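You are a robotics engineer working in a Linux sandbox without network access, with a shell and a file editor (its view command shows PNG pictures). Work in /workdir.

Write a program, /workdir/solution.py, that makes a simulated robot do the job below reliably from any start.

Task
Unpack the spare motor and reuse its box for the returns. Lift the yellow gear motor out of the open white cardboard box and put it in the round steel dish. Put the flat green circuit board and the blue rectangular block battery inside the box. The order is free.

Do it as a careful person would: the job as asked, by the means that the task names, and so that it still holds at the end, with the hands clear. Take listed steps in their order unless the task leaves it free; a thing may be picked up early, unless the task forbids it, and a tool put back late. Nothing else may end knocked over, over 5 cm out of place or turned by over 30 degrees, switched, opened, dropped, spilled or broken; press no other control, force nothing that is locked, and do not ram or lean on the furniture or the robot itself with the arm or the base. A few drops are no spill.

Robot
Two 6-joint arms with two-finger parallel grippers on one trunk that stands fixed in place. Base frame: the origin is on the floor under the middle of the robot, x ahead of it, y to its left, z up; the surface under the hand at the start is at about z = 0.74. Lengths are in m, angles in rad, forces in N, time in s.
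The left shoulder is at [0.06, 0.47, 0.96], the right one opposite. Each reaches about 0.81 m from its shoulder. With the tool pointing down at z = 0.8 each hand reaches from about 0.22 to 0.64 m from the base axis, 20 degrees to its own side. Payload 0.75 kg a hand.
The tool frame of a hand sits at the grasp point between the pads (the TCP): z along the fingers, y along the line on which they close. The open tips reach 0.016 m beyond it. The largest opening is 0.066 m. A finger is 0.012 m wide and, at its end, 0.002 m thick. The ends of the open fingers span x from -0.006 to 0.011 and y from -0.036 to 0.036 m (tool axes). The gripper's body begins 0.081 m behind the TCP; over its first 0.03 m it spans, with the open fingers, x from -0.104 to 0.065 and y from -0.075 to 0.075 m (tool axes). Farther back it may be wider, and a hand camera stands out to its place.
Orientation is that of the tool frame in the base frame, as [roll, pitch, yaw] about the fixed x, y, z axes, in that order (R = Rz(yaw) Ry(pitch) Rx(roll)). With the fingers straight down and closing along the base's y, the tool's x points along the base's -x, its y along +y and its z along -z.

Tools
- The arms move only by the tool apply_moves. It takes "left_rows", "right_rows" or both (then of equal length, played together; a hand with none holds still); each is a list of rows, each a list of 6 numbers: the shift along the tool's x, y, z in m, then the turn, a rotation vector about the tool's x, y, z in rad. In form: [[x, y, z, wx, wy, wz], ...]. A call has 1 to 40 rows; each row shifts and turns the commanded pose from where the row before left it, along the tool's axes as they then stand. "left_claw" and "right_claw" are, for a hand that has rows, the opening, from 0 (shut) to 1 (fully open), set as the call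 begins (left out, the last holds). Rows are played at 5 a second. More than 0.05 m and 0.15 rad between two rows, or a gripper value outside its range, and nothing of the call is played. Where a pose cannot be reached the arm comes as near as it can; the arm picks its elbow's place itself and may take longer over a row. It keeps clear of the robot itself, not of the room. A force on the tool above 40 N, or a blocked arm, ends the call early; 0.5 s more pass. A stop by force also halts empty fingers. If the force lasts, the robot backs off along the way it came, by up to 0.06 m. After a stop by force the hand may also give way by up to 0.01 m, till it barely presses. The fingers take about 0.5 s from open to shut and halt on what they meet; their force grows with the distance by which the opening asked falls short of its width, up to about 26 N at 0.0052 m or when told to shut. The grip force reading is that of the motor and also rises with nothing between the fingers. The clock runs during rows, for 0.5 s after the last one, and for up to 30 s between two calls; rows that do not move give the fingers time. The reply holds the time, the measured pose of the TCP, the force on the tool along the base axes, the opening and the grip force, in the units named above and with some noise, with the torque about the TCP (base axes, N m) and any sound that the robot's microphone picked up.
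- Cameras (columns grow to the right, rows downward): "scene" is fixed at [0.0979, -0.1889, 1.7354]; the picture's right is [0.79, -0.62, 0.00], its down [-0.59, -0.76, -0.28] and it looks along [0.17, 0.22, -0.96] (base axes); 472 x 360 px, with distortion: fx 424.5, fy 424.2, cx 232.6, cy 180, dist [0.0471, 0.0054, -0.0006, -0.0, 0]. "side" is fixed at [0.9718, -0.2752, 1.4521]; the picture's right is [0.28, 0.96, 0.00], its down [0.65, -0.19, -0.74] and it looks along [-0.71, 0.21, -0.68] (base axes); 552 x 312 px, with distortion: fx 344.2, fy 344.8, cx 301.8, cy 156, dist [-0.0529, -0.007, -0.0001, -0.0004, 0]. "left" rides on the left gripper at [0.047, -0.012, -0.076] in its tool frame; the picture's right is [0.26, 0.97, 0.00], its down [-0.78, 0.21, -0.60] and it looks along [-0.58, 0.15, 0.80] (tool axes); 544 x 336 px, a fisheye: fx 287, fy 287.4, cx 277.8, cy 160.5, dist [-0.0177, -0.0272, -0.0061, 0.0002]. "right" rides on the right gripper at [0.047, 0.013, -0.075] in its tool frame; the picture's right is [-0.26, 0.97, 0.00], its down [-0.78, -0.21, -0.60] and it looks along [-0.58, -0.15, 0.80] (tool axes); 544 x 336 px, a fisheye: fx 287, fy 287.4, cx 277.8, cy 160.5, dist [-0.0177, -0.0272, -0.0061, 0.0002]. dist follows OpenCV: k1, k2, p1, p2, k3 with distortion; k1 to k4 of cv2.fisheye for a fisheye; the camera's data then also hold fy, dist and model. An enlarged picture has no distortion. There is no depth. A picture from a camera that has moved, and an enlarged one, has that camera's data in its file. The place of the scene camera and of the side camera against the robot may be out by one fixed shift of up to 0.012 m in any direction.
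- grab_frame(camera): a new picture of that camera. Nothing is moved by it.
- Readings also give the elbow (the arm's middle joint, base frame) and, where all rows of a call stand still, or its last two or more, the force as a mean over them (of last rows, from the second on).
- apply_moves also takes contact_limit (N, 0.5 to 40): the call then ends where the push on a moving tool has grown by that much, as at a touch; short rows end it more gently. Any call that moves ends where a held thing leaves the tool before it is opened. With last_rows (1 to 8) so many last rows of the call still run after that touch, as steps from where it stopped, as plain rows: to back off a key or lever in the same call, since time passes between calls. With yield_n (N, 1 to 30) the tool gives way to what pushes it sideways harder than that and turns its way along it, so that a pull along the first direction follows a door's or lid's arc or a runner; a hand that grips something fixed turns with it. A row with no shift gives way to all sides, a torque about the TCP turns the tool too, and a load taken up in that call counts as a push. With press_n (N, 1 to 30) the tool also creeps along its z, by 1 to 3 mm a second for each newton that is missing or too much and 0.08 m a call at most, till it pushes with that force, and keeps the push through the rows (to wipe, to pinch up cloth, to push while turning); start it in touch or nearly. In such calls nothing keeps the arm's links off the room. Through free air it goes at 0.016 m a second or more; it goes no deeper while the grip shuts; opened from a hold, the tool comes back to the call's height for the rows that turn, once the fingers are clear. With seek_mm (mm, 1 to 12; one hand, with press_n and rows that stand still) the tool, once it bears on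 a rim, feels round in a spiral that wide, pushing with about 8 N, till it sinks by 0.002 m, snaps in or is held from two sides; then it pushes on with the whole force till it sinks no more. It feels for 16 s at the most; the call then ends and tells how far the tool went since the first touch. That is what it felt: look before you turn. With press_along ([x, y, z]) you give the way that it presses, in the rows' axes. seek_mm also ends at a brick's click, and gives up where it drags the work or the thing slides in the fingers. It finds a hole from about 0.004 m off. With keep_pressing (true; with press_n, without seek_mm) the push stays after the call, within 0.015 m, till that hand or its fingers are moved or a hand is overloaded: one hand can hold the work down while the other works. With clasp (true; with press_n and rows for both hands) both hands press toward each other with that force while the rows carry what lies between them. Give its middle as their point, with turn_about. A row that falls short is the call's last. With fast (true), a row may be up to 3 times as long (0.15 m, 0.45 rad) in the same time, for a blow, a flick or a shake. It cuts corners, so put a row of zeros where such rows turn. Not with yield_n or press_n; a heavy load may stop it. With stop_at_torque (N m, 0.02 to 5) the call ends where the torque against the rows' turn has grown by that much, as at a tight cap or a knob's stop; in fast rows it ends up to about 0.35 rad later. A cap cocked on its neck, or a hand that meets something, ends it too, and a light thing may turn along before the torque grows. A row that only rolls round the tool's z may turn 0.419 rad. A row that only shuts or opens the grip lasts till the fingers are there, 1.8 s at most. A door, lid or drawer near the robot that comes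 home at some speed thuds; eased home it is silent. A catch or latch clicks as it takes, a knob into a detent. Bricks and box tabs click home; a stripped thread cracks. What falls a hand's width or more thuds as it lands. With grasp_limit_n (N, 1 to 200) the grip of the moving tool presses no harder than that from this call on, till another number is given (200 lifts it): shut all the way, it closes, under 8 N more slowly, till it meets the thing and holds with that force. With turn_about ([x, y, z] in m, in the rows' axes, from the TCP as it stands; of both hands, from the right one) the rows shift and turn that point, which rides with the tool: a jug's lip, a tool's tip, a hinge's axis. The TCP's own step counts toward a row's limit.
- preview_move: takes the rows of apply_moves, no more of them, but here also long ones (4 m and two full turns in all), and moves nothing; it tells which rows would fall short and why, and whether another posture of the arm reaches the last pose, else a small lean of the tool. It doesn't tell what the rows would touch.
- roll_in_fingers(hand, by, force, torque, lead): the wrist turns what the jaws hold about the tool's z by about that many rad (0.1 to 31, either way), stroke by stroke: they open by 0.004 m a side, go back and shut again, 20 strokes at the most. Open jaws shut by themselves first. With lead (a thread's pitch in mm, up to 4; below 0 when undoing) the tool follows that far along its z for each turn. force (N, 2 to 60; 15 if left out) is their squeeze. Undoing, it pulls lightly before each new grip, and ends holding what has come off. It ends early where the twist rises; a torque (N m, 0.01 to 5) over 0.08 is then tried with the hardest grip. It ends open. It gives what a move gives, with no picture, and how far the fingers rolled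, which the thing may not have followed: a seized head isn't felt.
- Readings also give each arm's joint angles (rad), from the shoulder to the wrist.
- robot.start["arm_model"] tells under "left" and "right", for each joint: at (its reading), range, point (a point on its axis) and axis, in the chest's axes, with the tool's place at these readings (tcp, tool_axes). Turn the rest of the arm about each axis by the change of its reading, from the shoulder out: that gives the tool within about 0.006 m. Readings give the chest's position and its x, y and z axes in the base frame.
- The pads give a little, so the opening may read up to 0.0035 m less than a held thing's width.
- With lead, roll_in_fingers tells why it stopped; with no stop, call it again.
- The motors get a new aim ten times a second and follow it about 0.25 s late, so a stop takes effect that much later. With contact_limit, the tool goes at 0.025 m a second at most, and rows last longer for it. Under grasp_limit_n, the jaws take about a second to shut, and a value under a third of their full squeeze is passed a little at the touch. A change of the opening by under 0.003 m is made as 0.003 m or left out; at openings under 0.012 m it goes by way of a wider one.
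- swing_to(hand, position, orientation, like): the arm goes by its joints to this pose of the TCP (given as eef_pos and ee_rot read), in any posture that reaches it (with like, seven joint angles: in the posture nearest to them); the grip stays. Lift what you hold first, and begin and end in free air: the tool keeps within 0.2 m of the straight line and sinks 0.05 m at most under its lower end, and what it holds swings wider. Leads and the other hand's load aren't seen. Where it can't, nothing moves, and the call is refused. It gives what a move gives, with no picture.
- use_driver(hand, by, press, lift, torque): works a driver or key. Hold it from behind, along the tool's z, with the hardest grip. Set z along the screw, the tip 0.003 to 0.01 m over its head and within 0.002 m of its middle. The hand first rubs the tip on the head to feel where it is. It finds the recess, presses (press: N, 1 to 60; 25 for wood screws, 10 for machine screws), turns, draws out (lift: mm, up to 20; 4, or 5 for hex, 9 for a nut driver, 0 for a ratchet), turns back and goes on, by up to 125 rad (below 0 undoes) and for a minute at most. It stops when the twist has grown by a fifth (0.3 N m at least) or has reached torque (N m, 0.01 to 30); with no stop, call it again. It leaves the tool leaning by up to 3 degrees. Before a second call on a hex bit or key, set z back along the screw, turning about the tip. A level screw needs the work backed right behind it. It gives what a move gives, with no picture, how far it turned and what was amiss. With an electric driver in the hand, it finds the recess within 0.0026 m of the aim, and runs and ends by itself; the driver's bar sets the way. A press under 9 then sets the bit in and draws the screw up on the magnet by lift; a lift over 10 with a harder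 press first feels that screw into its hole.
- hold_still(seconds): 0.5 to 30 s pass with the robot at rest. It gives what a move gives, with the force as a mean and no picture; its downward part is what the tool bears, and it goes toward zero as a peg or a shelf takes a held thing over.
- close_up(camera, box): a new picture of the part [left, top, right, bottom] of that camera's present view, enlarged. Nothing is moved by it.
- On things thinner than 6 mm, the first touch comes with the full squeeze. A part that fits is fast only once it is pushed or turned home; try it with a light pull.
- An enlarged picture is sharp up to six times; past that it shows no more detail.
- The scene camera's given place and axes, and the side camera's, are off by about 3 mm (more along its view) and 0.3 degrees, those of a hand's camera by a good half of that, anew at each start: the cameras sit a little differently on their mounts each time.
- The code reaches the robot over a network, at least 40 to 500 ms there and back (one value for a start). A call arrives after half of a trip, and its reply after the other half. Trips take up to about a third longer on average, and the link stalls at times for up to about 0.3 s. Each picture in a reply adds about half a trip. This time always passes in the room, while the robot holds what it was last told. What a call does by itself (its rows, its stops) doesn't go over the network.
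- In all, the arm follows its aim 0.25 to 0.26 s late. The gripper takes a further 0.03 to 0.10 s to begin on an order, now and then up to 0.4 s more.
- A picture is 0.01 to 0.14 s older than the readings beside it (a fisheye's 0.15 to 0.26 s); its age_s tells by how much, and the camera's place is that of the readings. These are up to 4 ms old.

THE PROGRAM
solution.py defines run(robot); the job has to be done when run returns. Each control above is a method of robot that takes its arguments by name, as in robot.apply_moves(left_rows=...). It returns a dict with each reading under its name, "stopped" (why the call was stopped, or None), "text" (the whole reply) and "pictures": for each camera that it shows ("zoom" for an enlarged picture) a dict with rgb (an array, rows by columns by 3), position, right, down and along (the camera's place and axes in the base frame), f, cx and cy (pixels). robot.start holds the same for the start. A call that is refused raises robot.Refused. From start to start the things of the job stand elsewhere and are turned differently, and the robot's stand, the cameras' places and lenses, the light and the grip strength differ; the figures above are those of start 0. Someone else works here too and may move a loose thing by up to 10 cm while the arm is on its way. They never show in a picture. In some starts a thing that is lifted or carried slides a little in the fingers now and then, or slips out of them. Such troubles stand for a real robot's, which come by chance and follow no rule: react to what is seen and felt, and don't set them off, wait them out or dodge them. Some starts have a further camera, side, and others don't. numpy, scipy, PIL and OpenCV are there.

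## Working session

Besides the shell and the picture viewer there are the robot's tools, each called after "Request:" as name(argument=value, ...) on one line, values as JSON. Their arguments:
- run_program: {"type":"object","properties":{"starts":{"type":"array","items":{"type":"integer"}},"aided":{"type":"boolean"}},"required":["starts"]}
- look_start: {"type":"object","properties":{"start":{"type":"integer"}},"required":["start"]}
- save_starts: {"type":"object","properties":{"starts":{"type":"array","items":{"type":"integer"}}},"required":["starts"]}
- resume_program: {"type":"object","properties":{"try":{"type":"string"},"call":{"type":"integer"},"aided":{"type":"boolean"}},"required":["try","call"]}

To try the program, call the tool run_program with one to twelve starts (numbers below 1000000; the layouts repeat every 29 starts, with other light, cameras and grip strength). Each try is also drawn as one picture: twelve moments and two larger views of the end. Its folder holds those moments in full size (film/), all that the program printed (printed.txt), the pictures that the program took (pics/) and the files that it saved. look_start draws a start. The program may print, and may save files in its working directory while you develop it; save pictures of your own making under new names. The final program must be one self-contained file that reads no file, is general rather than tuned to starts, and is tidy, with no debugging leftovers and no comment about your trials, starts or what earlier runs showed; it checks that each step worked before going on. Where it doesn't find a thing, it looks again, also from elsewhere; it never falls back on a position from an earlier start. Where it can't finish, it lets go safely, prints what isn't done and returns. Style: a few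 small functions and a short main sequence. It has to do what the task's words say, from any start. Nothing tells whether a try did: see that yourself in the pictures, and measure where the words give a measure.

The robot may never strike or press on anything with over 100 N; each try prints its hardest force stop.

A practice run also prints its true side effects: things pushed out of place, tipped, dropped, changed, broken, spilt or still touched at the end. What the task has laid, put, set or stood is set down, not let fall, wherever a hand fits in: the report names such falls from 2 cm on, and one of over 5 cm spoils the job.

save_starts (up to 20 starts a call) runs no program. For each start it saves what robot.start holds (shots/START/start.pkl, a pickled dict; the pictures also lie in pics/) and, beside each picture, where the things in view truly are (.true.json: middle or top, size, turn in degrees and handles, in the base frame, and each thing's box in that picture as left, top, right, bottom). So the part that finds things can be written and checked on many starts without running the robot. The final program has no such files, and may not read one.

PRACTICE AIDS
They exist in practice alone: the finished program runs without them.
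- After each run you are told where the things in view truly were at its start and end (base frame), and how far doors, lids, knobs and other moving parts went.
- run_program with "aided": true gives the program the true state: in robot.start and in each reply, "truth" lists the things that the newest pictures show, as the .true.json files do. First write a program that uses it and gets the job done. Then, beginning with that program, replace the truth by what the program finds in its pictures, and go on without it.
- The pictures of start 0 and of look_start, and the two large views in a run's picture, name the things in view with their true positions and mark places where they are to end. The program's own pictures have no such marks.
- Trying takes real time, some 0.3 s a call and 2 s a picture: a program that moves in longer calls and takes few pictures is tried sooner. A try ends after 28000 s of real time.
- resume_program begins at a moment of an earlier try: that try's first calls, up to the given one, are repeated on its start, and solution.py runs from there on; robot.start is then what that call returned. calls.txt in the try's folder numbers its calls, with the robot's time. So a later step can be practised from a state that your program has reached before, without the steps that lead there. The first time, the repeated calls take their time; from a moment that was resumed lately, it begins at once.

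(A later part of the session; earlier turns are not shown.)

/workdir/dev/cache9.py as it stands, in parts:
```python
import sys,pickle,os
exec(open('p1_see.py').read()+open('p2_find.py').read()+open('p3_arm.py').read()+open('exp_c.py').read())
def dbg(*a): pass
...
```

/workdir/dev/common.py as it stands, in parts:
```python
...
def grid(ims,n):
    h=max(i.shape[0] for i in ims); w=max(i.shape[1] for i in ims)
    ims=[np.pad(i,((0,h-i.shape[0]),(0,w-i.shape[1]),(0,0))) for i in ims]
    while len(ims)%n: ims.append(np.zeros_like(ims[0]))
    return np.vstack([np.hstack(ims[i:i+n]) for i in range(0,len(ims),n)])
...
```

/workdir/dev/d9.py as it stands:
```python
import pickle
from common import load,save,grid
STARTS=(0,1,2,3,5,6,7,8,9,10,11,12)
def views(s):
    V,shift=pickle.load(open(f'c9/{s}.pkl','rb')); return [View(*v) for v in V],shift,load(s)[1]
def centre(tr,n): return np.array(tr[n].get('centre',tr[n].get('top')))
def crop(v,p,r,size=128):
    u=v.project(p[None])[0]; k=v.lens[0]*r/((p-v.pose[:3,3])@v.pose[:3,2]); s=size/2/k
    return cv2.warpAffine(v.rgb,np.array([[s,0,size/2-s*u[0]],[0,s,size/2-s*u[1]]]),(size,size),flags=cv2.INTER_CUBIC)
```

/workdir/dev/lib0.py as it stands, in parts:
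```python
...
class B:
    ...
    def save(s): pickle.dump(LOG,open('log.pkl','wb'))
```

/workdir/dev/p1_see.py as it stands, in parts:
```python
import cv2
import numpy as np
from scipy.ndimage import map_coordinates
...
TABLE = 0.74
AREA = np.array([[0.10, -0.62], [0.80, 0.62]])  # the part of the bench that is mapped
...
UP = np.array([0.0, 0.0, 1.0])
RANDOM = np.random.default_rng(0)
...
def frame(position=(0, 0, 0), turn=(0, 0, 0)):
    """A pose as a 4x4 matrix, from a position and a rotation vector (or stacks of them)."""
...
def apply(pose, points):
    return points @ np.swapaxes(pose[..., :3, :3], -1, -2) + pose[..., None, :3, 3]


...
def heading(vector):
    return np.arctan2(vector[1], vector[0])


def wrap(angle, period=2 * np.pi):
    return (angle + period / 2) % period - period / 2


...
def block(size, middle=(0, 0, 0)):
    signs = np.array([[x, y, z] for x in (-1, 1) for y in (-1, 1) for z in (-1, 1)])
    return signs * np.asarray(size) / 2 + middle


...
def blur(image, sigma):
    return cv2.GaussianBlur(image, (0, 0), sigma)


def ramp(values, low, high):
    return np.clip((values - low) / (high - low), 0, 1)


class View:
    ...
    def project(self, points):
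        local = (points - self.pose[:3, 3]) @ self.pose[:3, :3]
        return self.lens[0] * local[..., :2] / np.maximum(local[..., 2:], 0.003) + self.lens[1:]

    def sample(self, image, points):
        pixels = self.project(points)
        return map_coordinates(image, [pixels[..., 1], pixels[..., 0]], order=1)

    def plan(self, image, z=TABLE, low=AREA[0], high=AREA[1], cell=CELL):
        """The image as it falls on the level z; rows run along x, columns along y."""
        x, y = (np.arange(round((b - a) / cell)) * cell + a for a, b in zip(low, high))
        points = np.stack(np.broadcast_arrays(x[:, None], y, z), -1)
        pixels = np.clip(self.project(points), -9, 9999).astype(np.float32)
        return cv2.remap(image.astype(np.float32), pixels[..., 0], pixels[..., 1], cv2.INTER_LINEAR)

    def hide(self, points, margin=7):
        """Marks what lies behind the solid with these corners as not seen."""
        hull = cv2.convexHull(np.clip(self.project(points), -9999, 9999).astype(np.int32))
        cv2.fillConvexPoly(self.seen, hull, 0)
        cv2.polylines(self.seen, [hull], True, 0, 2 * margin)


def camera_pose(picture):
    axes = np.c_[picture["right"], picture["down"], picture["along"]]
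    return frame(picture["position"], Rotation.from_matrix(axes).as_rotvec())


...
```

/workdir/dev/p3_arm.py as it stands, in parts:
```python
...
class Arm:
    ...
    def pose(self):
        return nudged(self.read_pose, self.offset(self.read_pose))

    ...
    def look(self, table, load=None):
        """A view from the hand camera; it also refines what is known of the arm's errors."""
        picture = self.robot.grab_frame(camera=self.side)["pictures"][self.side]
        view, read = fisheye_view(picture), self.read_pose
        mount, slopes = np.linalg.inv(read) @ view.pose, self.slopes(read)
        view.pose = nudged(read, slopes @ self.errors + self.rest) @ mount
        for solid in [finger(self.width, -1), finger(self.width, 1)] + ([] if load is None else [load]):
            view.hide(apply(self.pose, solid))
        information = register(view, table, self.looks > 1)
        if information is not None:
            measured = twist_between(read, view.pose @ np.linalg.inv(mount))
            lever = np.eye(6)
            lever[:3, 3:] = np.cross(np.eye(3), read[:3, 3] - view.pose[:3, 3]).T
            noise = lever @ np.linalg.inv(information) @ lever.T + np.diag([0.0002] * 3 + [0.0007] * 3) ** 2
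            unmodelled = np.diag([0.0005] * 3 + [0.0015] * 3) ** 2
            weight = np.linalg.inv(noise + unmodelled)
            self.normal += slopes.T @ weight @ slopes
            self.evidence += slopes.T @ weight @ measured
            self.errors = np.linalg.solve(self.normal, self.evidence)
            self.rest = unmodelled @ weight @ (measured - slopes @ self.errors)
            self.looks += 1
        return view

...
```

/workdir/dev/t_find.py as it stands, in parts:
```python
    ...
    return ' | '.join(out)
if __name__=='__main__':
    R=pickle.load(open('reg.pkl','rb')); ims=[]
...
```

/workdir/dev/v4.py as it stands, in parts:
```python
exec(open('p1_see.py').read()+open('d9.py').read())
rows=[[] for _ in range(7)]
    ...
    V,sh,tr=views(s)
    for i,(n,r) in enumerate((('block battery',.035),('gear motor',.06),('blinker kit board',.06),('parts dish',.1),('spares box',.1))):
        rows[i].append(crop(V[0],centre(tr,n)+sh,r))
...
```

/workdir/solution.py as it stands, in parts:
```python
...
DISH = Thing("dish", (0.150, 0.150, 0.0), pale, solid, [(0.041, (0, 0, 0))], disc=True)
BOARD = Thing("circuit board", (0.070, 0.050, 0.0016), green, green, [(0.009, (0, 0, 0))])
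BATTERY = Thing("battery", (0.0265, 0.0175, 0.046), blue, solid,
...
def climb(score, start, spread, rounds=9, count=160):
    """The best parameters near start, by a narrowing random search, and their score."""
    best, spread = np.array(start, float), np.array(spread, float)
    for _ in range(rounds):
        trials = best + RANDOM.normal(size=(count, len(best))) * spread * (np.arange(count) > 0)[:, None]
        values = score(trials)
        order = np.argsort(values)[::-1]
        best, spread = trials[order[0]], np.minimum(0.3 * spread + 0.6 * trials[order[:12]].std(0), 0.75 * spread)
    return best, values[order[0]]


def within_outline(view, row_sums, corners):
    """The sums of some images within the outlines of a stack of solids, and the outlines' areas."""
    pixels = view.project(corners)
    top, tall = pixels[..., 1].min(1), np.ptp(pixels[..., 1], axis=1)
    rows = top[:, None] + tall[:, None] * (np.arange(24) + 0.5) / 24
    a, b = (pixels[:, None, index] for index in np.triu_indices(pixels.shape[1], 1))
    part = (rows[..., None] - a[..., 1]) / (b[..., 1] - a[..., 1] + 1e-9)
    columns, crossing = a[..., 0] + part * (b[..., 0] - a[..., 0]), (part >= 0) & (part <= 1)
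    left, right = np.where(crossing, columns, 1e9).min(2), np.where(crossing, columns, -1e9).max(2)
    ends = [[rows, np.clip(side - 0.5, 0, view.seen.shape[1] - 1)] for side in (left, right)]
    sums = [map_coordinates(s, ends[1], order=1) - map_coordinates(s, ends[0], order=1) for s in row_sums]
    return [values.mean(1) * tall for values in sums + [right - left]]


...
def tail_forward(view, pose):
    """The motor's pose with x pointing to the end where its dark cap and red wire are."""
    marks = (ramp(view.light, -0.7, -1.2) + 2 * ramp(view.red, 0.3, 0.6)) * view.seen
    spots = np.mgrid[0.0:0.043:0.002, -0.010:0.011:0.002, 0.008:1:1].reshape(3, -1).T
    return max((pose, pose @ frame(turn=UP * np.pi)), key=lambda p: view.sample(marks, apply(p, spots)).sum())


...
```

View /workdir/dev/h.png

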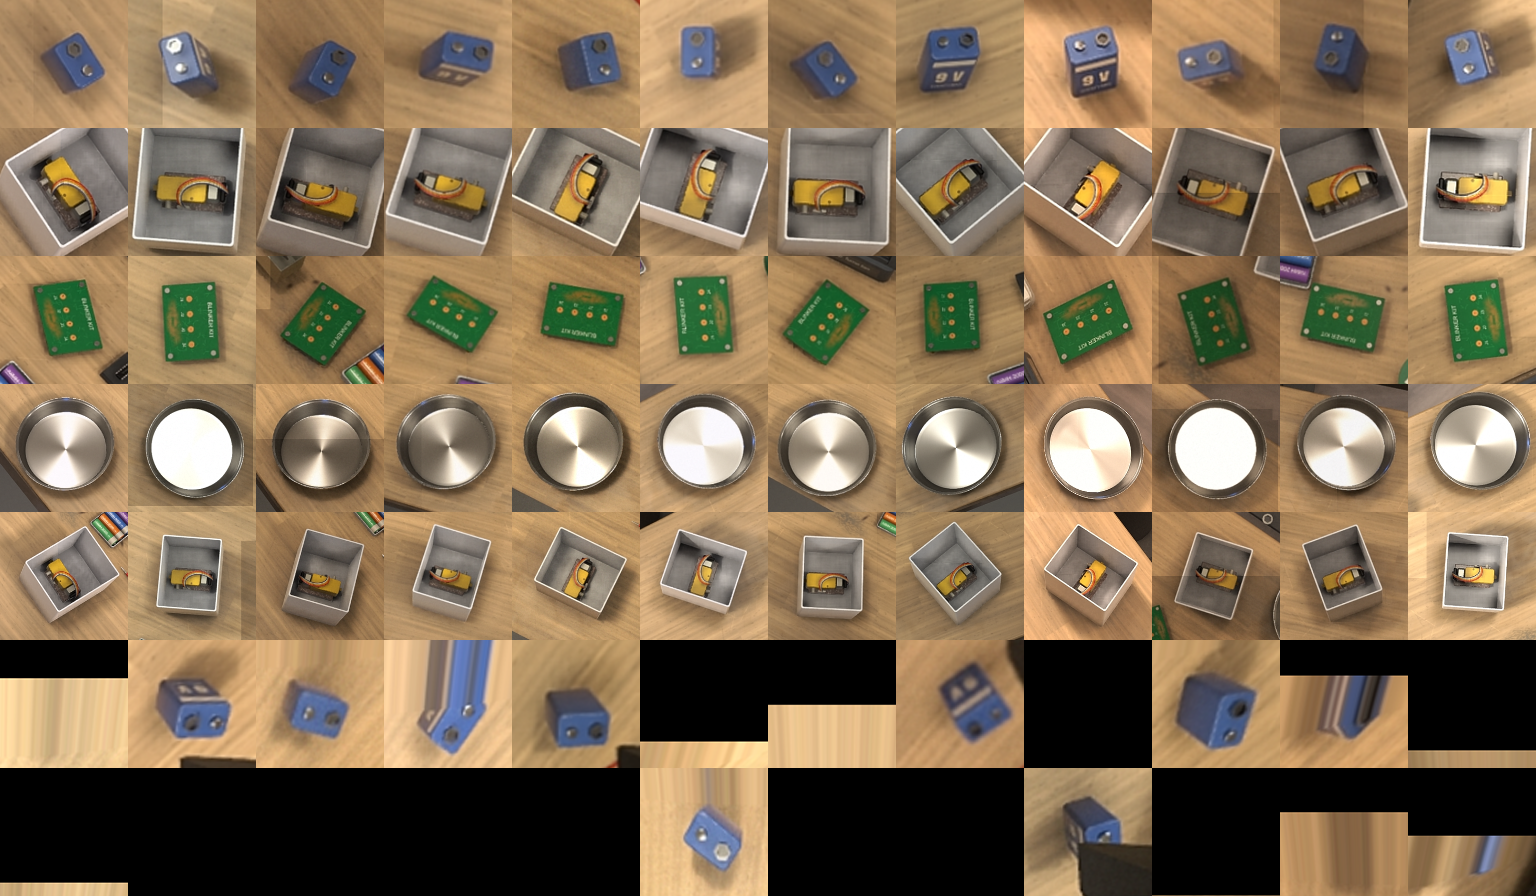

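```bash
cd /workdir/dev; cp p2_find.py p2_old.py; python3 - <<'E'
s=open('p1_see.py').read()
a=s.index('    def hide(self'); b=s.index('def camera_pose')
s=s[:a]+'''    def masked(self, points, inside=False, margin=7):
        """The view without what lies behind the solid with these corners, or with that alone."""
        hull = cv2.convexHull(np.clip(self.project(points), -9999, 9999).astype(np.int32))
        mask = cv2.fillConvexPoly(np.full_like(self.seen, not inside), hull, int(inside))
        view = copy.copy(self)
        view.seen = self.seen * cv2.polylines(mask, [hull], True, 0, 2 * margin)
        return view


'''+s[b:]
s=s.replace('import cv2\n','import copy\n\nimport cv2\n')
open('p1_see.py','w').write(s)
s=open('p3_arm.py').read()
s=s.replace("view.hide(apply(self.pose, solid))","view = view.masked(apply(self.pose, solid))")
open('p3_arm.py','w').write(s)
E
cat > p2_find.py <<'E'


# ---------------------------------------------------------------- finding the things

def green(view):
    return ramp(view.red, -0.35, -0.6) * ramp(view.blue, 0.25, 0.1)


def blue(view):
    return ramp(view.blue, 0.42, 0.6) * ramp(view.red, -0.15, -0.3)


def yellow(view):
    return ramp(view.blue, -0.2, -0.45) * ramp(view.red, -0.35, -0.25) * ramp(view.light, -1.3, -1.0)


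def pale(view):
    return (1 - view.wood) * ramp(view.light, -1.1, -0.8)


def not_wood(view):
    return 1 - view.wood


class Thing:
    """A thing of the job. Its pose is that of the middle of its foot, with x along its length."""

    def __init__(self, name, colour, sizes, legs=0.0, floor=None):
        self.name, self.colour, self.legs, self.floor = name, colour, legs, floor
        self.sizes = np.array(sizes)  # one for each way in which it can lie
        self.size, self.pose, self.holder = self.sizes[0], None, None

    def corners(self, margin=0.0, size=None):
        size = self.size if size is None else size
        if self is not DISH:
            return block(size + 2 * margin, UP * (self.legs + size[2] / 2))
        angles = np.linspace(0, 2 * np.pi, 14, endpoint=False)
        return np.c_[np.cos(angles), np.sin(angles), 0 * angles] * (size[0] / 2 + margin) + UP * self.legs

    def rim(self):
        corners = self.corners()
        return apply(self.pose, corners[corners[:, 2] > corners[:, 2].max() - 0.001])


BOX = Thing("box", pale, [(0.110, 0.090, 0.097)], floor=0.014)
DISH = Thing("dish", not_wood, [(0.150, 0.150, 0.0)], legs=0.041, floor=0.002)
BOARD = Thing("circuit board", green, [(0.070, 0.050, 0.0016)], legs=0.008)
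MOTOR = Thing("motor", yellow, [(0.049, 0.0225, 0.019)])  # its yellow gearbox
BATTERY = Thing("battery", blue, [(0.0265, 0.0175, 0.046), (0.046, 0.0265, 0.0175), (0.046, 0.0175, 0.0265)])


def climb(score, start, spread, rounds=9, count=160):
    """The best parameters near start, by a narrowing random search, and their score."""
    best, spread = np.array(start, float), np.array(spread, float)
    for _ in range(rounds):
        trials = best + RANDOM.normal(size=(count, len(best))) * spread * (np.arange(count) > 0)[:, None]
        values = score(trials)
        order = np.argsort(values)[::-1]
        best, spread = trials[order[0]], np.minimum(0.3 * spread + 0.6 * trials[order[:12]].std(0), 0.75 * spread)
    return best, values[order[0]]


def within_outline(view, row_sums, corners):
    """The sums of some images within the outlines of a stack of solids, and the outlines' areas."""
    pixels = view.project(corners)
    top, tall = pixels[..., 1].min(1), np.ptp(pixels[..., 1], axis=1)
    rows = top[:, None] + tall[:, None] * (np.arange(24) + 0.5) / 24
    a, b = (pixels[:, None, index] for index in np.triu_indices(pixels.shape[1], 1))
    part = (rows[..., None] - a[..., 1]) / (b[..., 1] - a[..., 1] + 1e-9)
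    columns, crossing = a[..., 0] + part * (b[..., 0] - a[..., 0]), (part >= 0) & (part <= 1)
    left, right = np.where(crossing, columns, 1e9).min(2), np.where(crossing, columns, -1e9).max(2)
    ends = [[rows, np.clip(side - 0.5, 0, view.seen.shape[1] - 1)] for side in (left, right)]
    sums = [map_coordinates(s, ends[1], order=1) - map_coordinates(s, ends[0], order=1) for s in row_sums]
    return np.array([values.mean(1) * tall for values in sums + [right - left]])


def patches(view, thing):
    """Where the thing's colour is seen, with the gaps of print and wires closed."""
    radius = int(view.lens[0] * 0.005 / (view.pose[2, 3] - TABLE)) + 1
    kernel = cv2.getStructuringElement(cv2.MORPH_ELLIPSE, (2 * radius + 1, 2 * radius + 1))
    return cv2.morphologyEx((thing.colour(view) * view.seen).astype(np.float32), cv2.MORPH_CLOSE, kernel) * view.seen


def outline_score(view, thing, colour, on_wood):
    """A function that tells for a stack of poses how well the colour fills the thing's outline and no more."""
    foreign = np.maximum(colour, 0.4 * on_wood * not_wood(view) * view.seen)
    row_sums = [np.cumsum(image, axis=1, dtype=float) for image in (colour, foreign, view.seen)]

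    def score(poses, size):
        inner, outer = (within_outline(view, row_sums, apply(poses, thing.corners(m, size))) for m in (0, 0.005))
        ring = np.maximum(outer - inner, 0)
        return inner[0] / (0.8 * inner[2] + 0.2 * inner[3] + 1) - (ring[1] + 0.1 * (ring[3] - ring[2])) / (ring[2] * 0.8 + 0.2 * ring[3] + 1)
    return score


def standing(params, level):
    x, y, yaw = np.moveaxis(params, -1, 0)
    return frame(np.stack([x, y, 0 * x + level], -1), np.multiply.outer(yaw, UP))


def blobs(view, thing, colour, level):
    """Places in plan where a patch of the thing's size stands out, the clearest first."""
    cell = 0.003
    image = view.plan(blur(colour, 1.0), level + thing.legs + thing.size[2] / 2, cell=cell)
    sigma = thing.sizes[0, :2].mean() / 3.3 / cell
    peaks = blur(image, sigma) - blur(image, 2 * sigma)
    cells = np.argwhere((peaks > 0.04) & (peaks == cv2.dilate(peaks, np.ones((9, 9)))))
    return cells[np.argsort(-peaks[tuple(cells.T)])] * cell + AREA[0]


def outline_fits(view, thing, holder, near):
    """Scores, poses and sizes with which the thing's outline fits, on the table or in the holder."""
    level = TABLE + (holder.floor if holder else 0)
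    colour = patches(view, thing)
    score, fits = outline_score(view, thing, colour, holder is None), []
    places = [p for p in blobs(view, thing, colour, level) if near is None or np.linalg.norm(p - near[:2]) < 0.13]
    for place in places[:6]:
        for size in thing.sizes:
            def at(params):
                return score(standing(params, level), size)
            yaws = (0,) if thing is DISH else np.arange(3) * np.pi / 3
            params, value = max((climb(at, [*place, yaw], [size[0] / 7, size[0] / 7, 0.35], 4, 60) for yaw in yaws),
                                key=lambda fit: fit[1])
            if value > 0.15:
                params, value = climb(at, params, [0.002, 0.002, 0.08], 7, 80)
                fits.append((value, standing(params, level), size, holder))
    return fits


def fit_rim(view, pose):
    """How clearly the box's thin bright rim shows near this pose, and the pose at which it does."""
    along = np.linspace(-0.92, 0.92, 16)
    unit = np.concatenate([np.c_[along, 0 * along + side][:, ::flip] for side in (-1, 1) for flip in (-1, 1)])
    rings = [np.c_[unit * (BOX.size[:2] / 2 - 0.001) + np.fix(unit) * off, np.full(len(unit), BOX.size[2])]
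             for off in (-0.0022, 0, 0.0022)]

    def score(params):
        points = [apply(standing(params, TABLE), ring) for ring in rings]
        inner, rim, outer = (view.sample(view.light, p) for p in points)
        seen = view.sample(view.seen, points[0]) * view.sample(view.seen, points[2])
        clear = (np.tanh((rim - inner) / 0.35) + np.tanh((rim - outer) / 0.35)) / 2
        grey = 1 - view.sample(view.wood, points[0])
        return (clear * grey * seen).sum(1) / (0.75 * seen.sum(1) + 0.25 * len(unit))

    start = np.r_[pose[:2, 3], heading(pose[:3, 0])]
    params, value = max((climb(score, start + (0, 0, turn), [0.005, 0.005, 0.1], 9, 300)
                         for turn in (0, 0, np.pi / 2, np.pi / 2)), key=lambda fit: fit[1])
    return value, standing(params, TABLE)


def tail_forward(view, pose):
    """The motor's pose with x pointing to the end where its dark cap and red wire are."""
    marks = (ramp(view.light, -0.7, -1.2) + 2 * ramp(view.red, 0.3, 0.6)) * view.seen
    spots = np.mgrid[0.0:0.043:0.002, -0.010:0.011:0.002, 0.018:1:1].reshape(3, -1).T
    return max((pose, pose @ frame(turn=UP * np.pi)), key=lambda p: view.sample(marks, apply(p, spots)).sum())


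def all_fits(view, thing, near=None):
    holders = [holder for holder in (BOX, DISH) if holder.pose is not None and thing not in (BOX, holder)]
    fits, rest = [], view
    for holder in holders:
        if thing is not DISH:
            fits += outline_fits(rest.masked(holder.rim(), inside=True, margin=2), thing, holder, near)
        rest = rest.masked(apply(holder.pose, holder.corners()), margin=2)
    fits += outline_fits(rest, thing, None, near)
    if thing is BOX:
        fits = [fit_rim(view, fit[1]) + fit[2:] for fit in fits]
    return sorted(fits, key=lambda fit: -fit[0])
E
cat > t2.py <<'E'
import sys,time
exec(open('p1_see.py').read()+open('p2_find.py').read()+open('d9.py').read())
NAMES={'spares box':BOX,'parts dish':DISH,'blinker kit board':BOARD,'block battery':BATTERY,'gear motor':MOTOR}
def report(view,tr,sh,near=False,keep=True):
    out=[]
    for n,th in NAMES.items():
        c=centre(tr,n)+sh
        f=all_fits(view,th,c if near else None)
        good=[x for x in f if np.linalg.norm(x[1][:2,3]-c[:2])<.03]; bad=[x[0] for x in f if np.linalg.norm(x[1][:2,3]-c[:2])>=.03]
        if not good: out.append('%s  -- /%.2f           '%(n[-4:],max(bad+[0]))); continue
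        v,p,size,holder=good[0]
        if keep: th.pose=p
        if th is MOTOR: p=tail_forward(view,p)@frame((.01,0,0))
        dy=np.degrees(wrap(heading(p[:3,0])-np.radians(tr[n]['yaw']+(90 if th is MOTOR else 0)),2*np.pi if th is MOTOR else np.pi))
        e=(p[:2,3]-c[:2])*1e3
        if th is BOX and keep: sh=sh+np.r_[e/1e3,0]
        out.append('%s %.2f/%.2f(%2.0f,%2.0f,%3.0f)%s'%(n[-4:],v,max(bad+[0]),*e,0 if th is DISH else dy,'' if (size==th.sizes[0]).all() else 'L'))
    return '|'.join(out),sh
if __name__=='__main__':
  for s in map(int,sys.argv[2:]) if len(sys.argv)>2 else STARTS:
    V,sh,tr=views(s); BOX.pose=DISH.pose=None; t=time.time()
    r,sh=report(V[0],tr,sh); print('%2d'%s,r,'%.0fs'%(time.time()-t))
    if sys.argv[1]=='h':
        for v in V[1:]: print('  ',report(v,tr,sh,True,False)[0])
E
python3 t2.py s
```

```text
 0  box 0.82/0.24( 3,-2,  0)|dish 0.71/0.72(-1,-0,  0)|oard 0.94/0.48( 0, 2, -1)|tery 0.58/0.47( 1,-0, -2)|otor 0.76/0.56( 3,-2,  3) 3s
 1  box 0.87/0.38( 1,-2,  0)|dish 0.70/0.55(-1, 2,  0)|oard 0.93/0.32( 0, 1, -1)|tery  -- /0.33           |otor 0.82/0.41(-3, 1,  1) 4s
 2  box 0.85/0.29(-2,-4, -0)|dish 0.75/0.49( 2, 0,  0)|oard 0.94/0.50( 1,-1, -0)|tery 0.54/0.66( 1,-0, -6)|otor 0.76/0.57( 0, 1,-10) 3s
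 3  box 0.72/0.40( 4,-2, -0)|dish 0.61/0.58(-3, 1,  0)|oard 0.90/0.45( 2, 0,  1)|tery 0.43/0.43( 1,-2,  8)|otor 0.74/0.55(-2, 2, -1) 4s
 5  box 0.81/0.22( 4,-3, -0)|dish 0.58/0.55(-2, 0,  0)|oard 0.93/0.41( 3, 1,  0)|tery 0.59/0.20( 1,-3,  2)|otor 0.75/0.52( 1, 2, -1) 5s
 6  box 0.76/0.45(-6, 1, -0)|dish 0.72/0.57( 0, 1,  0)|oard 0.95/0.34( 1, 0, -1)|tery 0.61/0.35(-1,-1,  2)|otor 0.68/0.48(-2,-1,  1) 3s
 7  box 0.81/0.19(-6, 3, -0)|dish 0.63/0.47( 0,-1,  0)|oard 0.92/0.43( 1, 2,  0)|tery 0.56/0.43( 1,-1,  1)|otor 0.80/0.53( 4,-3, -4) 3s
 8  box 0.82/0.39( 5, 5,  0)|dish 0.63/0.51(-1, 1,  0)|oard 0.94/0.48( 1, 1, -0)|tery 0.45/0.46( 1,-1, -3)|otor 0.78/0.54( 6,-3, -2) 4s
 9  box 0.73/0.39(-1, 2,  0)|dish 0.63/0.54( 1,-1,  0)|oard 0.93/0.32( 2,-2, -0)|tery 0.40/0.39(-2,-1, -3)|otor 0.81/0.19( 1, 1,  1) 3s
10  box 0.85/0.32( 1,-1,  0)|dish 0.49/0.54( 5, 5,  0)|oard 0.90/0.34( 1, 0,  0)|tery 0.47/0.55( 0,-2,-11)|otor 0.70/0.46( 3,-2, -2) 3s
11  box 0.86/0.27(-3,-3,  0)|dish 0.57/0.67( 4, 0,  0)|oard 0.87/0.22( 1, 0, -0)|tery 0.47/0.47(-1,-1,  2)|otor 0.77/0.41(-2, 1, -8) 3s
12  box 0.65/0.31( 0, 4, -0)|dish 0.57/0.58( 7, 5,  0)|oard 0.94/0.35( 3,-3, -1)|tery 0.60/0.43(-2,-1, -0)|otor 0.61/0.47(-1,-3,  2) 4s
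```

```bash
cd /workdir/dev; cat > v5.py <<'E'
exec(open('t2.py').read().split("if __name__")[0])
ims=[]
def cr(v,img,p,r):
    w=copy.copy(v); w.rgb=img; return crop(w,p,r,96)
rows=[[] for _ in range(9)]
for s in STARTS:
    V,sh,tr=views(s); v=V[0]; BOX.pose=DISH.pose=None; BOX.pose=all_fits(v,BOX)[0][1]
    for i,(n,th,r) in enumerate((('parts dish',DISH,.1),('block battery',BATTERY,.04),('gear motor',MOTOR,.05))):
        c=centre(tr,n)+sh; f=all_fits(v,th); bad=[x for x in f if np.linalg.norm(x[1][:2,3]-c[:2])>=.03]
        m=np.repeat((patches(v,th)*255).astype(np.uint8)[...,None],3,2)
        rows[3*i].append(cr(v,m,c,r))
        p=bad[0][1][:3,3]+[0,0,.01] if bad else c
        rows[3*i+1].append(cr(v,v.rgb,p,r)); rows[3*i+2].append(cr(v,m,p,r))
        if th is DISH: DISH.pose=frame(np.r_[c[:2],.74])
save('h.png',grid(sum(rows,[]),12))
E
python3 v5.py
```

```text
(no output)
```

View /workdir/dev/h.png

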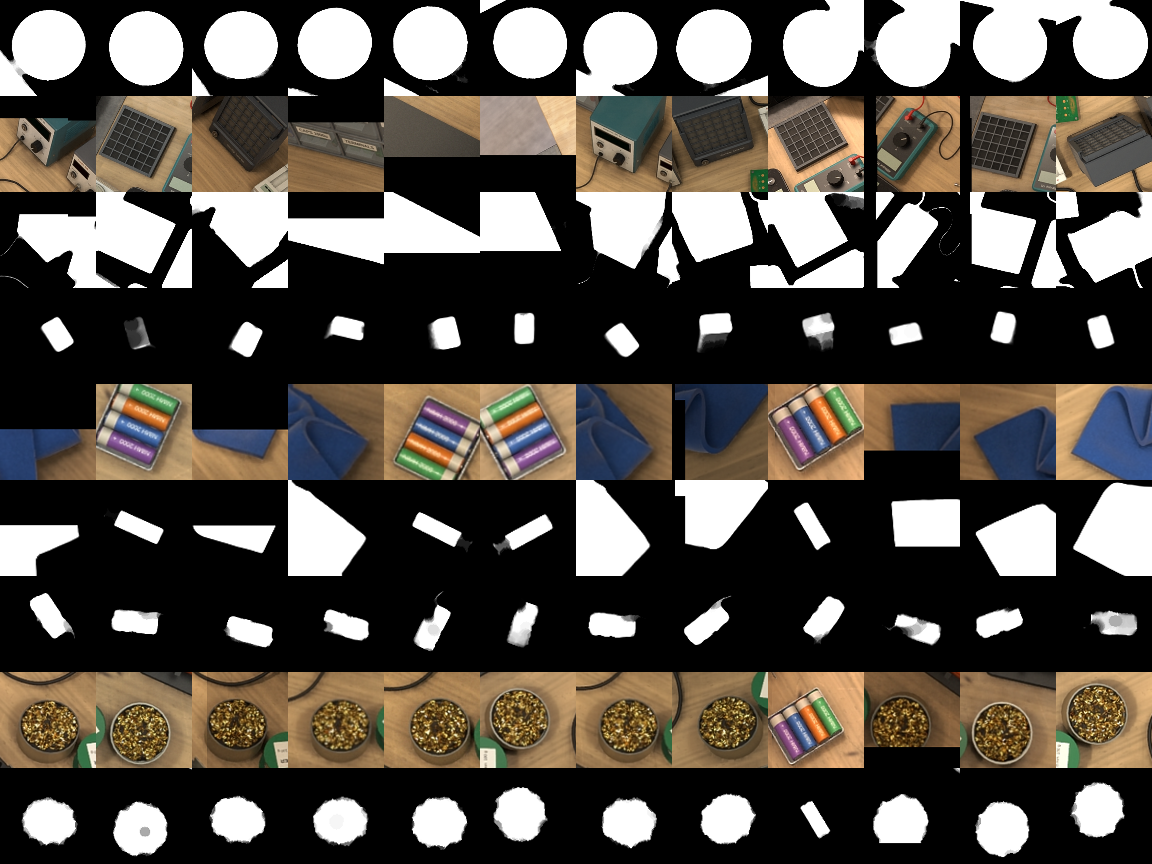

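```bash
cd /workdir/dev; python3 - <<'E'
s=open('p2_find.py').read()
a=s.index("    foreign = np.maximum"); b=s.index("def standing")
s=s[:a]+'''    solid = on_wood * not_wood(view) * view.seen
    filling = np.maximum(colour, solid) if thing is BATTERY else colour  # much of the battery is label
    images = (colour, filling, np.maximum(filling, 0.3 * solid), view.seen)
    row_sums = [np.cumsum(image, axis=1, dtype=float) for image in images]

    def score(poses, size):
        inner, outer = (within_outline(view, row_sums, apply(poses, thing.corners(m, size))) for m in (0, 0.005))
        coloured, filled, _, seen, area = inner
        _, _, spilt, ring_seen, ring = np.maximum(outer - inner, 0)
        inside = np.minimum(coloured / (0.2 * seen + 1), 1) * filled / (0.8 * seen + 0.2 * area + 1)
        return inside - (1.5 * spilt + 0.15 * (ring - ring_seen)) / (0.8 * ring_seen + 0.2 * ring + 1)
    return score


'''+s[b:]
s=s.replace("(0.150, 0.150, 0.0)","(0.153, 0.153, 0.0)").replace("ramp(view.blue, 0.42, 0.6) * ramp(view.red, -0.15, -0.3)","ramp(view.blue - view.red, 0.7, 0.95) * ramp(view.blue, 0.35, 0.5)")
open('p2_find.py','w').write(s)
E
python3 t2.py s; python3 t2.py h 1 2 9 10
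```

```text
 0  box 0.82/0.24( 3,-2,  0)|dish 0.89/0.59(-2,-0,  0)|oard 0.94/0.46( 0, 2, -0)|tery 0.90/0.43( 1,-1,  4)|otor 0.76/0.38( 3,-2,  2) 4s
 1  box 0.87/0.38( 1,-2,  0)|dish 0.91/0.41(-0, 1,  0)|oard 0.93/0.31( 0, 0, -1)|tery 0.36/0.30(-0,-1, -1)|otor 0.82/0.24(-3, 1, -1) 4s
 2  box 0.85/0.23(-2,-4, -0)|dish 0.90/0.30( 1,-0,  0)|oard 0.93/0.48( 1,-1, -0)|tery 0.94/0.67( 0,-1, -1)|otor 0.76/0.41(-2, 0, -3) 3s
 3  box 0.72/0.32( 4,-2, -0)|dish 0.83/0.52(-0, 3,  0)|oard 0.89/0.44( 2, 0,  1)|tery 0.93/0.39( 1,-2,  2)|otor 0.74/0.39(-2, 2,  4) 4s
 5  box 0.81/0.22( 4,-3, -0)|dish 0.81/0.53(-0, 4,  0)|oard 0.91/0.38( 3, 1,  0)|tery 0.88/0.36( 0,-3, -9)|otor 0.73/0.36( 1, 2, -1) 5s
 6  box 0.76/0.45(-6, 1, -0)|dish 0.91/0.50( 1, 1,  0)|oard 0.96/0.34( 1, 0, -1)|tery 0.92/0.42(-1,-1, -0)|otor 0.66/0.33(-3,-1,  0) 3s
 7  box 0.81/0.28(-6, 3, -0)|dish 0.77/0.27(-1, 0,  0)|oard 0.92/0.41( 1, 2,  0)|tery 0.90/0.31( 1,-1,  3)|otor 0.80/0.38( 4,-3, -4) 4s
 8  box 0.82/0.33( 5, 5,  0)|dish 0.84/0.35(-1, 1,  0)|oard 0.94/0.46( 1, 1, -0)|tery 0.94/0.39( 1,-1, -3)|otor 0.77/0.38( 5,-3, -2) 4s
 9  box 0.73/0.39(-1, 2,  0)|dish 0.68/0.42( 2, 0,  0)|oard 0.92/0.29( 2,-2, -0)|tery 0.92/0.31(-2,-1, -1)|otor 0.81/0.16( 1, 1,  1) 3s
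10  box 0.85/0.29( 1,-1,  0)|dish 0.42/0.49( 1, 0,  0)|oard 0.89/0.32( 1, 0,  0)|tery 0.88/0.45( 1,-2,  0)|otor 0.70/0.29( 3,-2, -2) 3s
11  box 0.86/0.22(-3,-3,  0)|dish 0.57/0.61( 1, 1,  0)|oard 0.86/0.22( 1, 0, -0)|tery 0.91/0.29(-1,-1, -0)|otor 0.77/0.23(-2, 1, -8) 4s
12  box 0.65/0.31( 0, 4, -0)|dish 0.61/0.46( 4, 4,  0)|oard 0.93/0.34( 3,-3, -1)|tery 0.86/0.34(-3,-1, -0)|otor 0.61/0.30(-1,-2, -1) 4s
 1  box 0.87/0.38( 1,-2,  0)|dish 0.91/0.40(-0, 1,  0)|oard 0.93/0.31( 1, 1, -1)|tery 0.36/0.32(-0,-1, -1)|otor 0.82/0.26(-3, 1, -1) 4s
    box  -- /0.00           |dish 0.90/0.00(-1,-0,  0)|oard  -- /0.00           |tery  -- /0.00           |otor  -- /0.00           
    box 0.40/0.00(-0, 0,  1)|dish  -- /0.00           |oard 0.66/0.00(-2, 1,  2)|tery 0.89/0.45(-1, 0,-18)|otor 0.34/0.00( 3,-17,174)
    box 0.35/0.00(-6,-12,-90)|dish  -- /0.00           |oard 0.79/0.42(-1, 1, -0)|tery  -- /0.00           |otor  -- /0.00           
    box  -- /0.00           |dish  -- /0.00           |oard  -- /0.00           |tery 0.91/0.00( 0, 0, -2)|otor  -- /0.00           
    box 0.49/0.00(-1, 0,  1)|dish 0.78/0.00( 0, 4,  0)|oard 0.70/0.00(-1,-0, -0)|tery  -- /0.00           |otor  -- /0.00           
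    box 0.12/0.00(18,-18, 52)|dish  -- /0.00           |oard 0.84/0.00(-0,-0,  0)|tery  -- /0.00           |otor  -- /0.00           
 2  box 0.85/0.23(-2,-4, -0)|dish 0.90/0.43( 1,-0,  0)|oard 0.93/0.48( 1,-1, -0)|tery 0.94/0.67( 0,-1, -1)|otor 0.76/0.41( 0, 1,-10) 3s
    box  -- /0.00           |dish  -- /0.00           |oard  -- /0.00           |tery  -- /0.00           |otor  -- /0.00           
    box 0.33/0.00( 0, 0, -0)|dish 0.63/0.00( 2,-11,  0)|oard 0.73/0.00( 0,-0, -0)|tery  -- /0.00           |otor  -- /0.00           
    box  -- /0.00           |dish  -- /0.00           |oard 0.78/0.43(-0,-1, -2)|tery  -- /0.00           |otor  -- /0.00           
    box  -- /0.00           |dish  -- /0.00           |oard  -- /0.00           |tery 0.91/0.00( 1,-0,  2)|otor  -- /0.00           
    box 0.66/0.00( 0,-0, -0)|dish  -- /0.38           |oard 0.51/0.00( 0,-2,  2)|tery  -- /0.00           |otor 0.48/0.00(-3, 4, -6)
    box 0.50/0.00(12, 9, -1)|dish  -- /0.00           |oard 0.59/0.00( 2,-1, -1)|tery  -- /0.00           |otor 0.27/0.00(-0,-0, -2)
 9  box 0.73/0.39(-1, 2,  0)|dish 0.68/0.42( 2, 1,  0)|oard 0.92/0.29( 2,-2, -0)|tery 0.92/0.31(-2,-1, -1)|otor 0.81/0.16( 1, 1,  1) 3s
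    box  -- /0.00           |dish  -- /0.00           |oard  -- /0.00           |tery  -- /0.00           |otor  -- /0.00           
    box 0.03/0.00(-10,-8,-67)|dish 0.61/0.00(-9,-26,  0)|oard  -- /0.00           |tery 0.91/0.00(-2,-1,  2)|otor  -- /0.00           
    box  -- /0.00           |dish 0.83/0.00( 1, 0,  0)|oard  -- /0.00           |tery  -- /0.00           |otor  -- /0.00           
    box  -- /0.00           |dish  -- /0.00           |oard  -- /0.00           |tery  -- /0.00           |otor  -- /0.00           
    box 0.66/0.00(-0, 0,  1)|dish  -- /0.00           |oard  -- /0.00           |tery 0.40/0.00(-3,-1,  7)|otor 0.50/0.00( 2,-2, -4)
    box 0.43/0.00(-1, 0,  0)|dish  -- /0.00           |oard  -- /0.00           |tery  -- /0.00           |otor  -- /0.00           
10  box 0.85/0.29( 1,-1,  0)|dish 0.42/0.49( 1, 0,  0)|oard 0.89/0.32( 1, 0,  0)|tery 0.88/0.45( 1,-2,  0)|otor 0.69/0.29( 3,-2, -2) 3s
    box  -- /0.00           |dish  -- /0.16           |oard  -- /0.00           |tery  -- /0.00           |otor  -- /0.00           
    box 0.46/0.07( 0,-0,  0)|dish  -- /0.00           |oard 0.53/0.00( 1, 2, -1)|tery  -- /0.00           |otor  -- /0.00           
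    box  -- /0.08           |dish 0.48/0.00(11,-4,  0)|oard 0.71/0.00( 1, 1, -0)|tery  -- /0.00           |otor  -- /0.00           
    box  -- /0.00           |dish  -- /0.00           |oard  -- /0.00           |tery 0.95/0.00( 1,-1,  2)|otor  -- /0.00           
    box 0.37/0.13(-7,-12, 90)|dish  -- /0.00           |oard 0.86/0.00( 1,-0,  0)|tery  -- /0.00           |otor  -- /0.00           
    box  -- /0.07           |dish  -- /0.00           |oard 0.89/0.00( 1,-0,  0)|tery 0.93/0.00( 1,-1, -2)|otor  -- /0.00           
```

```bash
cd /workdir/dev; python3 - <<'E'
s=open('p2_find.py').read()
a=s.index("def fit_rim"); b=s.index("def tail_forward")
s=s[:a]+'''def rim_score(view, thing):
    """A function that tells for a stack of poses how clearly the rim of the box or the dish shows there."""
    if thing is BOX:
        along = np.linspace(-0.92, 0.92, 16)
        unit = np.concatenate([np.c_[along, 0 * along + side, 0 * along][:, axes]
                               for side in (-1, 1) for axes in ([0, 1, 2], [1, 0, 2])])
        points, outward = unit * (BOX.size / 2 - 0.001) + UP * BOX.size[2], 0.0022 * np.fix(unit)
    else:
        unit = Rotation.from_rotvec(np.outer(np.arange(64) * np.pi / 32, UP)).apply([1, 0, 0])
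        points, outward = unit * 0.074 + UP * DISH.legs, 0.003 * unit
    tone = view.light - 2 * view.blue * (thing is DISH)

    def score(poses):
        inside, on, outside, beside = (apply(poses, points + off) for off in (-outward, 0, outward, np.cross(UP, 2 * outward) - outward))
        inner, rim, outer, other = (view.sample(tone, p) / 0.35 for p in (inside, on, outside, beside))
        if thing is BOX:
            clear = (np.tanh(rim - inner) + np.tanh(rim - outer)) / 2
        else:
            clear = np.tanh(abs(outer - inner)) - np.tanh(abs(other - inner))
        seen = view.sample(view.seen, inside) * view.sample(view.seen, outside)
        return (clear * seen * (1 - view.sample(view.wood, inside))).sum(1) / (0.75 * seen.sum(1) + 0.25 * len(unit))
    return score


def fit_rim(view, thing, pose):
    score, start = rim_score(view, thing), np.r_[pose[:2, 3], heading(pose[:3, 0])]
    params, value = max((climb(lambda p: score(standing(p, TABLE)), start + (0, 0, turn), [0.005, 0.005, 0.1], 9, 250)
                         for turn in (0, 0, np.pi / 2, np.pi / 2)), key=lambda fit: fit[1])
    return value, standing(params, TABLE)


'''+s[b:]
s=s.replace("""    if thing is BOX:
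        fits = [fit_rim(view, fit[1]) + fit[2:] for fit in fits]""","""    if thing in (BOX, DISH):
        fits = [fit_rim(rest, thing, fit[1]) + fit[2:] for fit in fits]""")
s=s.replace("ramp(view.blue - view.red, 0.7, 0.95)","ramp(view.blue - view.red, 0.68, 0.88)").replace("coloured / (0.2 * seen + 1)","coloured / (0.15 * seen + 1)")
open('p2_find.py','w').write(s)
E
python3 t2.py s; python3 t2.py h 2 9 10 | cut -c1-60
```

```text
 0  box 0.82/0.24( 3,-2,  0)|dish 0.65/0.20( 0, 3,  0)|oard 0.94/0.46( 0, 2, -1)|tery 0.90/0.43( 1,-1,  3)|otor 0.76/0.39( 3,-2,  2) 5s
 1  box 0.87/0.38( 1,-2,  0)|dish 0.69/0.28(-2, 3,  0)|oard 0.93/0.31( 1, 1, -1)|tery 0.89/0.32(-0,-1, -1)|otor 0.82/0.24(-3, 1,  1) 4s
 2  box 0.85/0.23(-2,-4, -0)|dish 0.61/0.25( 3,-2,  0)|oard 0.93/0.48( 1,-1, -0)|tery 0.94/0.58( 0,-1, -1)|otor 0.76/0.41(-2, 0, -3) 4s
 3  box 0.72/0.27( 4,-2, -0)|dish 0.63/0.21( 2, 6,  0)|oard 0.89/0.44( 2, 0,  1)|tery 0.93/0.38( 1,-2,  2)|otor 0.74/0.39(-2, 2,  7) 4s
 5  box 0.81/0.22( 4,-3, -0)|dish 0.68/0.24( 1, 2,  0)|oard 0.91/0.38( 3, 1,  0)|tery 0.88/0.36( 0,-3, -9)|otor 0.73/0.36( 1, 2, -1) 6s
 6  box 0.76/0.45(-6, 1, -0)|dish 0.58/0.19( 2, 2,  0)|oard 0.96/0.33( 1, 0, -1)|tery 0.92/0.42(-1,-1, -0)|otor 0.66/0.33(-3,-1,  0) 4s
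 7  box 0.81/0.28(-6, 3, -0)|dish 0.65/0.09( 2, 3,  0)|oard 0.92/0.41( 1, 2,  0)|tery 0.90/0.29( 1,-1,  3)|otor 0.80/0.38( 5,-2,  1) 4s
 8  box 0.82/0.35( 5, 5,  0)|dish 0.65/0.27( 2, 4,  0)|oard 0.94/0.46( 1, 1, -0)|tery 0.93/0.39( 1,-0,  1)|otor 0.77/0.38( 5,-3, -2) 5s
 9  box 0.73/0.39(-1, 2,  0)|dish 0.54/0.29( 2,-0,  0)|oard 0.92/0.29( 2,-2, -0)|tery 0.92/0.32(-2,-1, -1)|otor 0.81/0.16( 1, 1,  1) 4s
10  box 0.85/0.32( 1,-1,  0)|dish 0.51/0.19( 0, 3,  0)|oard 0.89/0.32( 1, 0,  0)|tery 0.88/0.45( 1,-2,  0)|otor 0.69/0.29( 3,-2, -2) 4s
11  box 0.86/0.22(-3,-3,  0)|dish 0.57/0.28( 1, 2,  0)|oard 0.86/0.21( 1, 0, -0)|tery 0.91/0.29(-1,-1, -0)|otor 0.77/0.24(-2, 1, -8) 4s
12  box 0.65/0.26( 0, 4, -0)|dish 0.67/0.34( 2, 3,  0)|oard 0.93/0.33( 3,-3, -1)|tery 0.86/0.34(-3,-1,  0)|otor 0.61/0.31(-1,-2, -2) 5s
 2  box 0.85/0.23(-2,-4, -0)|dish 0.61/0.26( 3,-2,  0)|oard 
    box  -- /0.00           |dish  -- /0.00           |oard 
    box 0.33/0.00( 0, 0, -0)|dish 0.49/0.00( 1, 2,  0)|oard 
    box  -- /0.00           |dish  -- /0.00           |oard 
    box  -- /0.00           |dish  -- /0.00           |oard 
    box 0.66/0.00( 0,-0, -0)|dish 0.46/0.00( 2, 0,  0)|oard 
    box 0.50/0.00(13,10,  0)|dish  -- /0.00           |oard 
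 9  box 0.73/0.39(-1, 2,  0)|dish 0.54/0.29( 2,-0,  0)|oard 
    box  -- /0.00           |dish  -- /0.00           |oard 
    box 0.34/0.00( 5,-14,-90)|dish 0.50/0.00(-2, 1,  0)|oard
    box  -- /0.00           |dish 0.49/0.00( 1,-1,  0)|oard 
    box  -- /0.00           |dish  -- /0.00           |oard 
    box 0.66/0.00(-0, 0,  1)|dish  -- /0.00           |oard 
    box 0.43/0.00(-1, 0,  0)|dish  -- /0.00           |oard 
10  box 0.85/0.32( 1,-1,  0)|dish 0.51/0.19( 0, 3,  0)|oard 
    box  -- /0.00           |dish  -- /0.00           |oard 
    box 0.46/0.07( 0,-0,  0)|dish 0.45/0.00(-4, 4,  0)|oard 
    box  -- /0.09           |dish 0.35/0.00(-1, 3,  0)|oard 
    box  -- /0.00           |dish  -- /0.00           |oard 
    box 0.37/0.13(-7,-12, 90)|dish  -- /0.00           |oard
    box  -- /0.07           |dish  -- /0.00           |oard 
```

```bash
cd /workdir/dev; cat > v6.py <<'E'
exec(open('t2.py').read().split("if __name__")[0])
def carve(H,view):
    wood=cv2.erode((view.wood*view.seen>.5).astype(np.float32),np.ones((3,3)))
    for z in np.arange(0,.13,.006):
        H=np.minimum(H,np.where(view.plan(wood,TABLE+z,cell=.004)>.9,z,1))
    return H
ims=[]
for s in (1,7,8,11,9,10):
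    V,sh,tr=views(s); H=.13; t=time.time()
    for v in V: H=carve(H,v)
    print(s,time.time()-t)
    im=cv2.applyColorMap((H/.13*255).astype(np.uint8),cv2.COLORMAP_TURBO)[...,::-1]
    im=cv2.resize(im,None,fx=2.5,fy=2.5,interpolation=cv2.INTER_NEAREST)
    ims.append(im[::-1,::-1])
save('h.png',grid(ims,2))
E
python3 v6.py
```

```text
1 0.2955284118652344
7 0.2866692543029785
8 0.28568482398986816
11 0.23313069343566895
9 0.23331308364868164
10 0.21934056282043457
```

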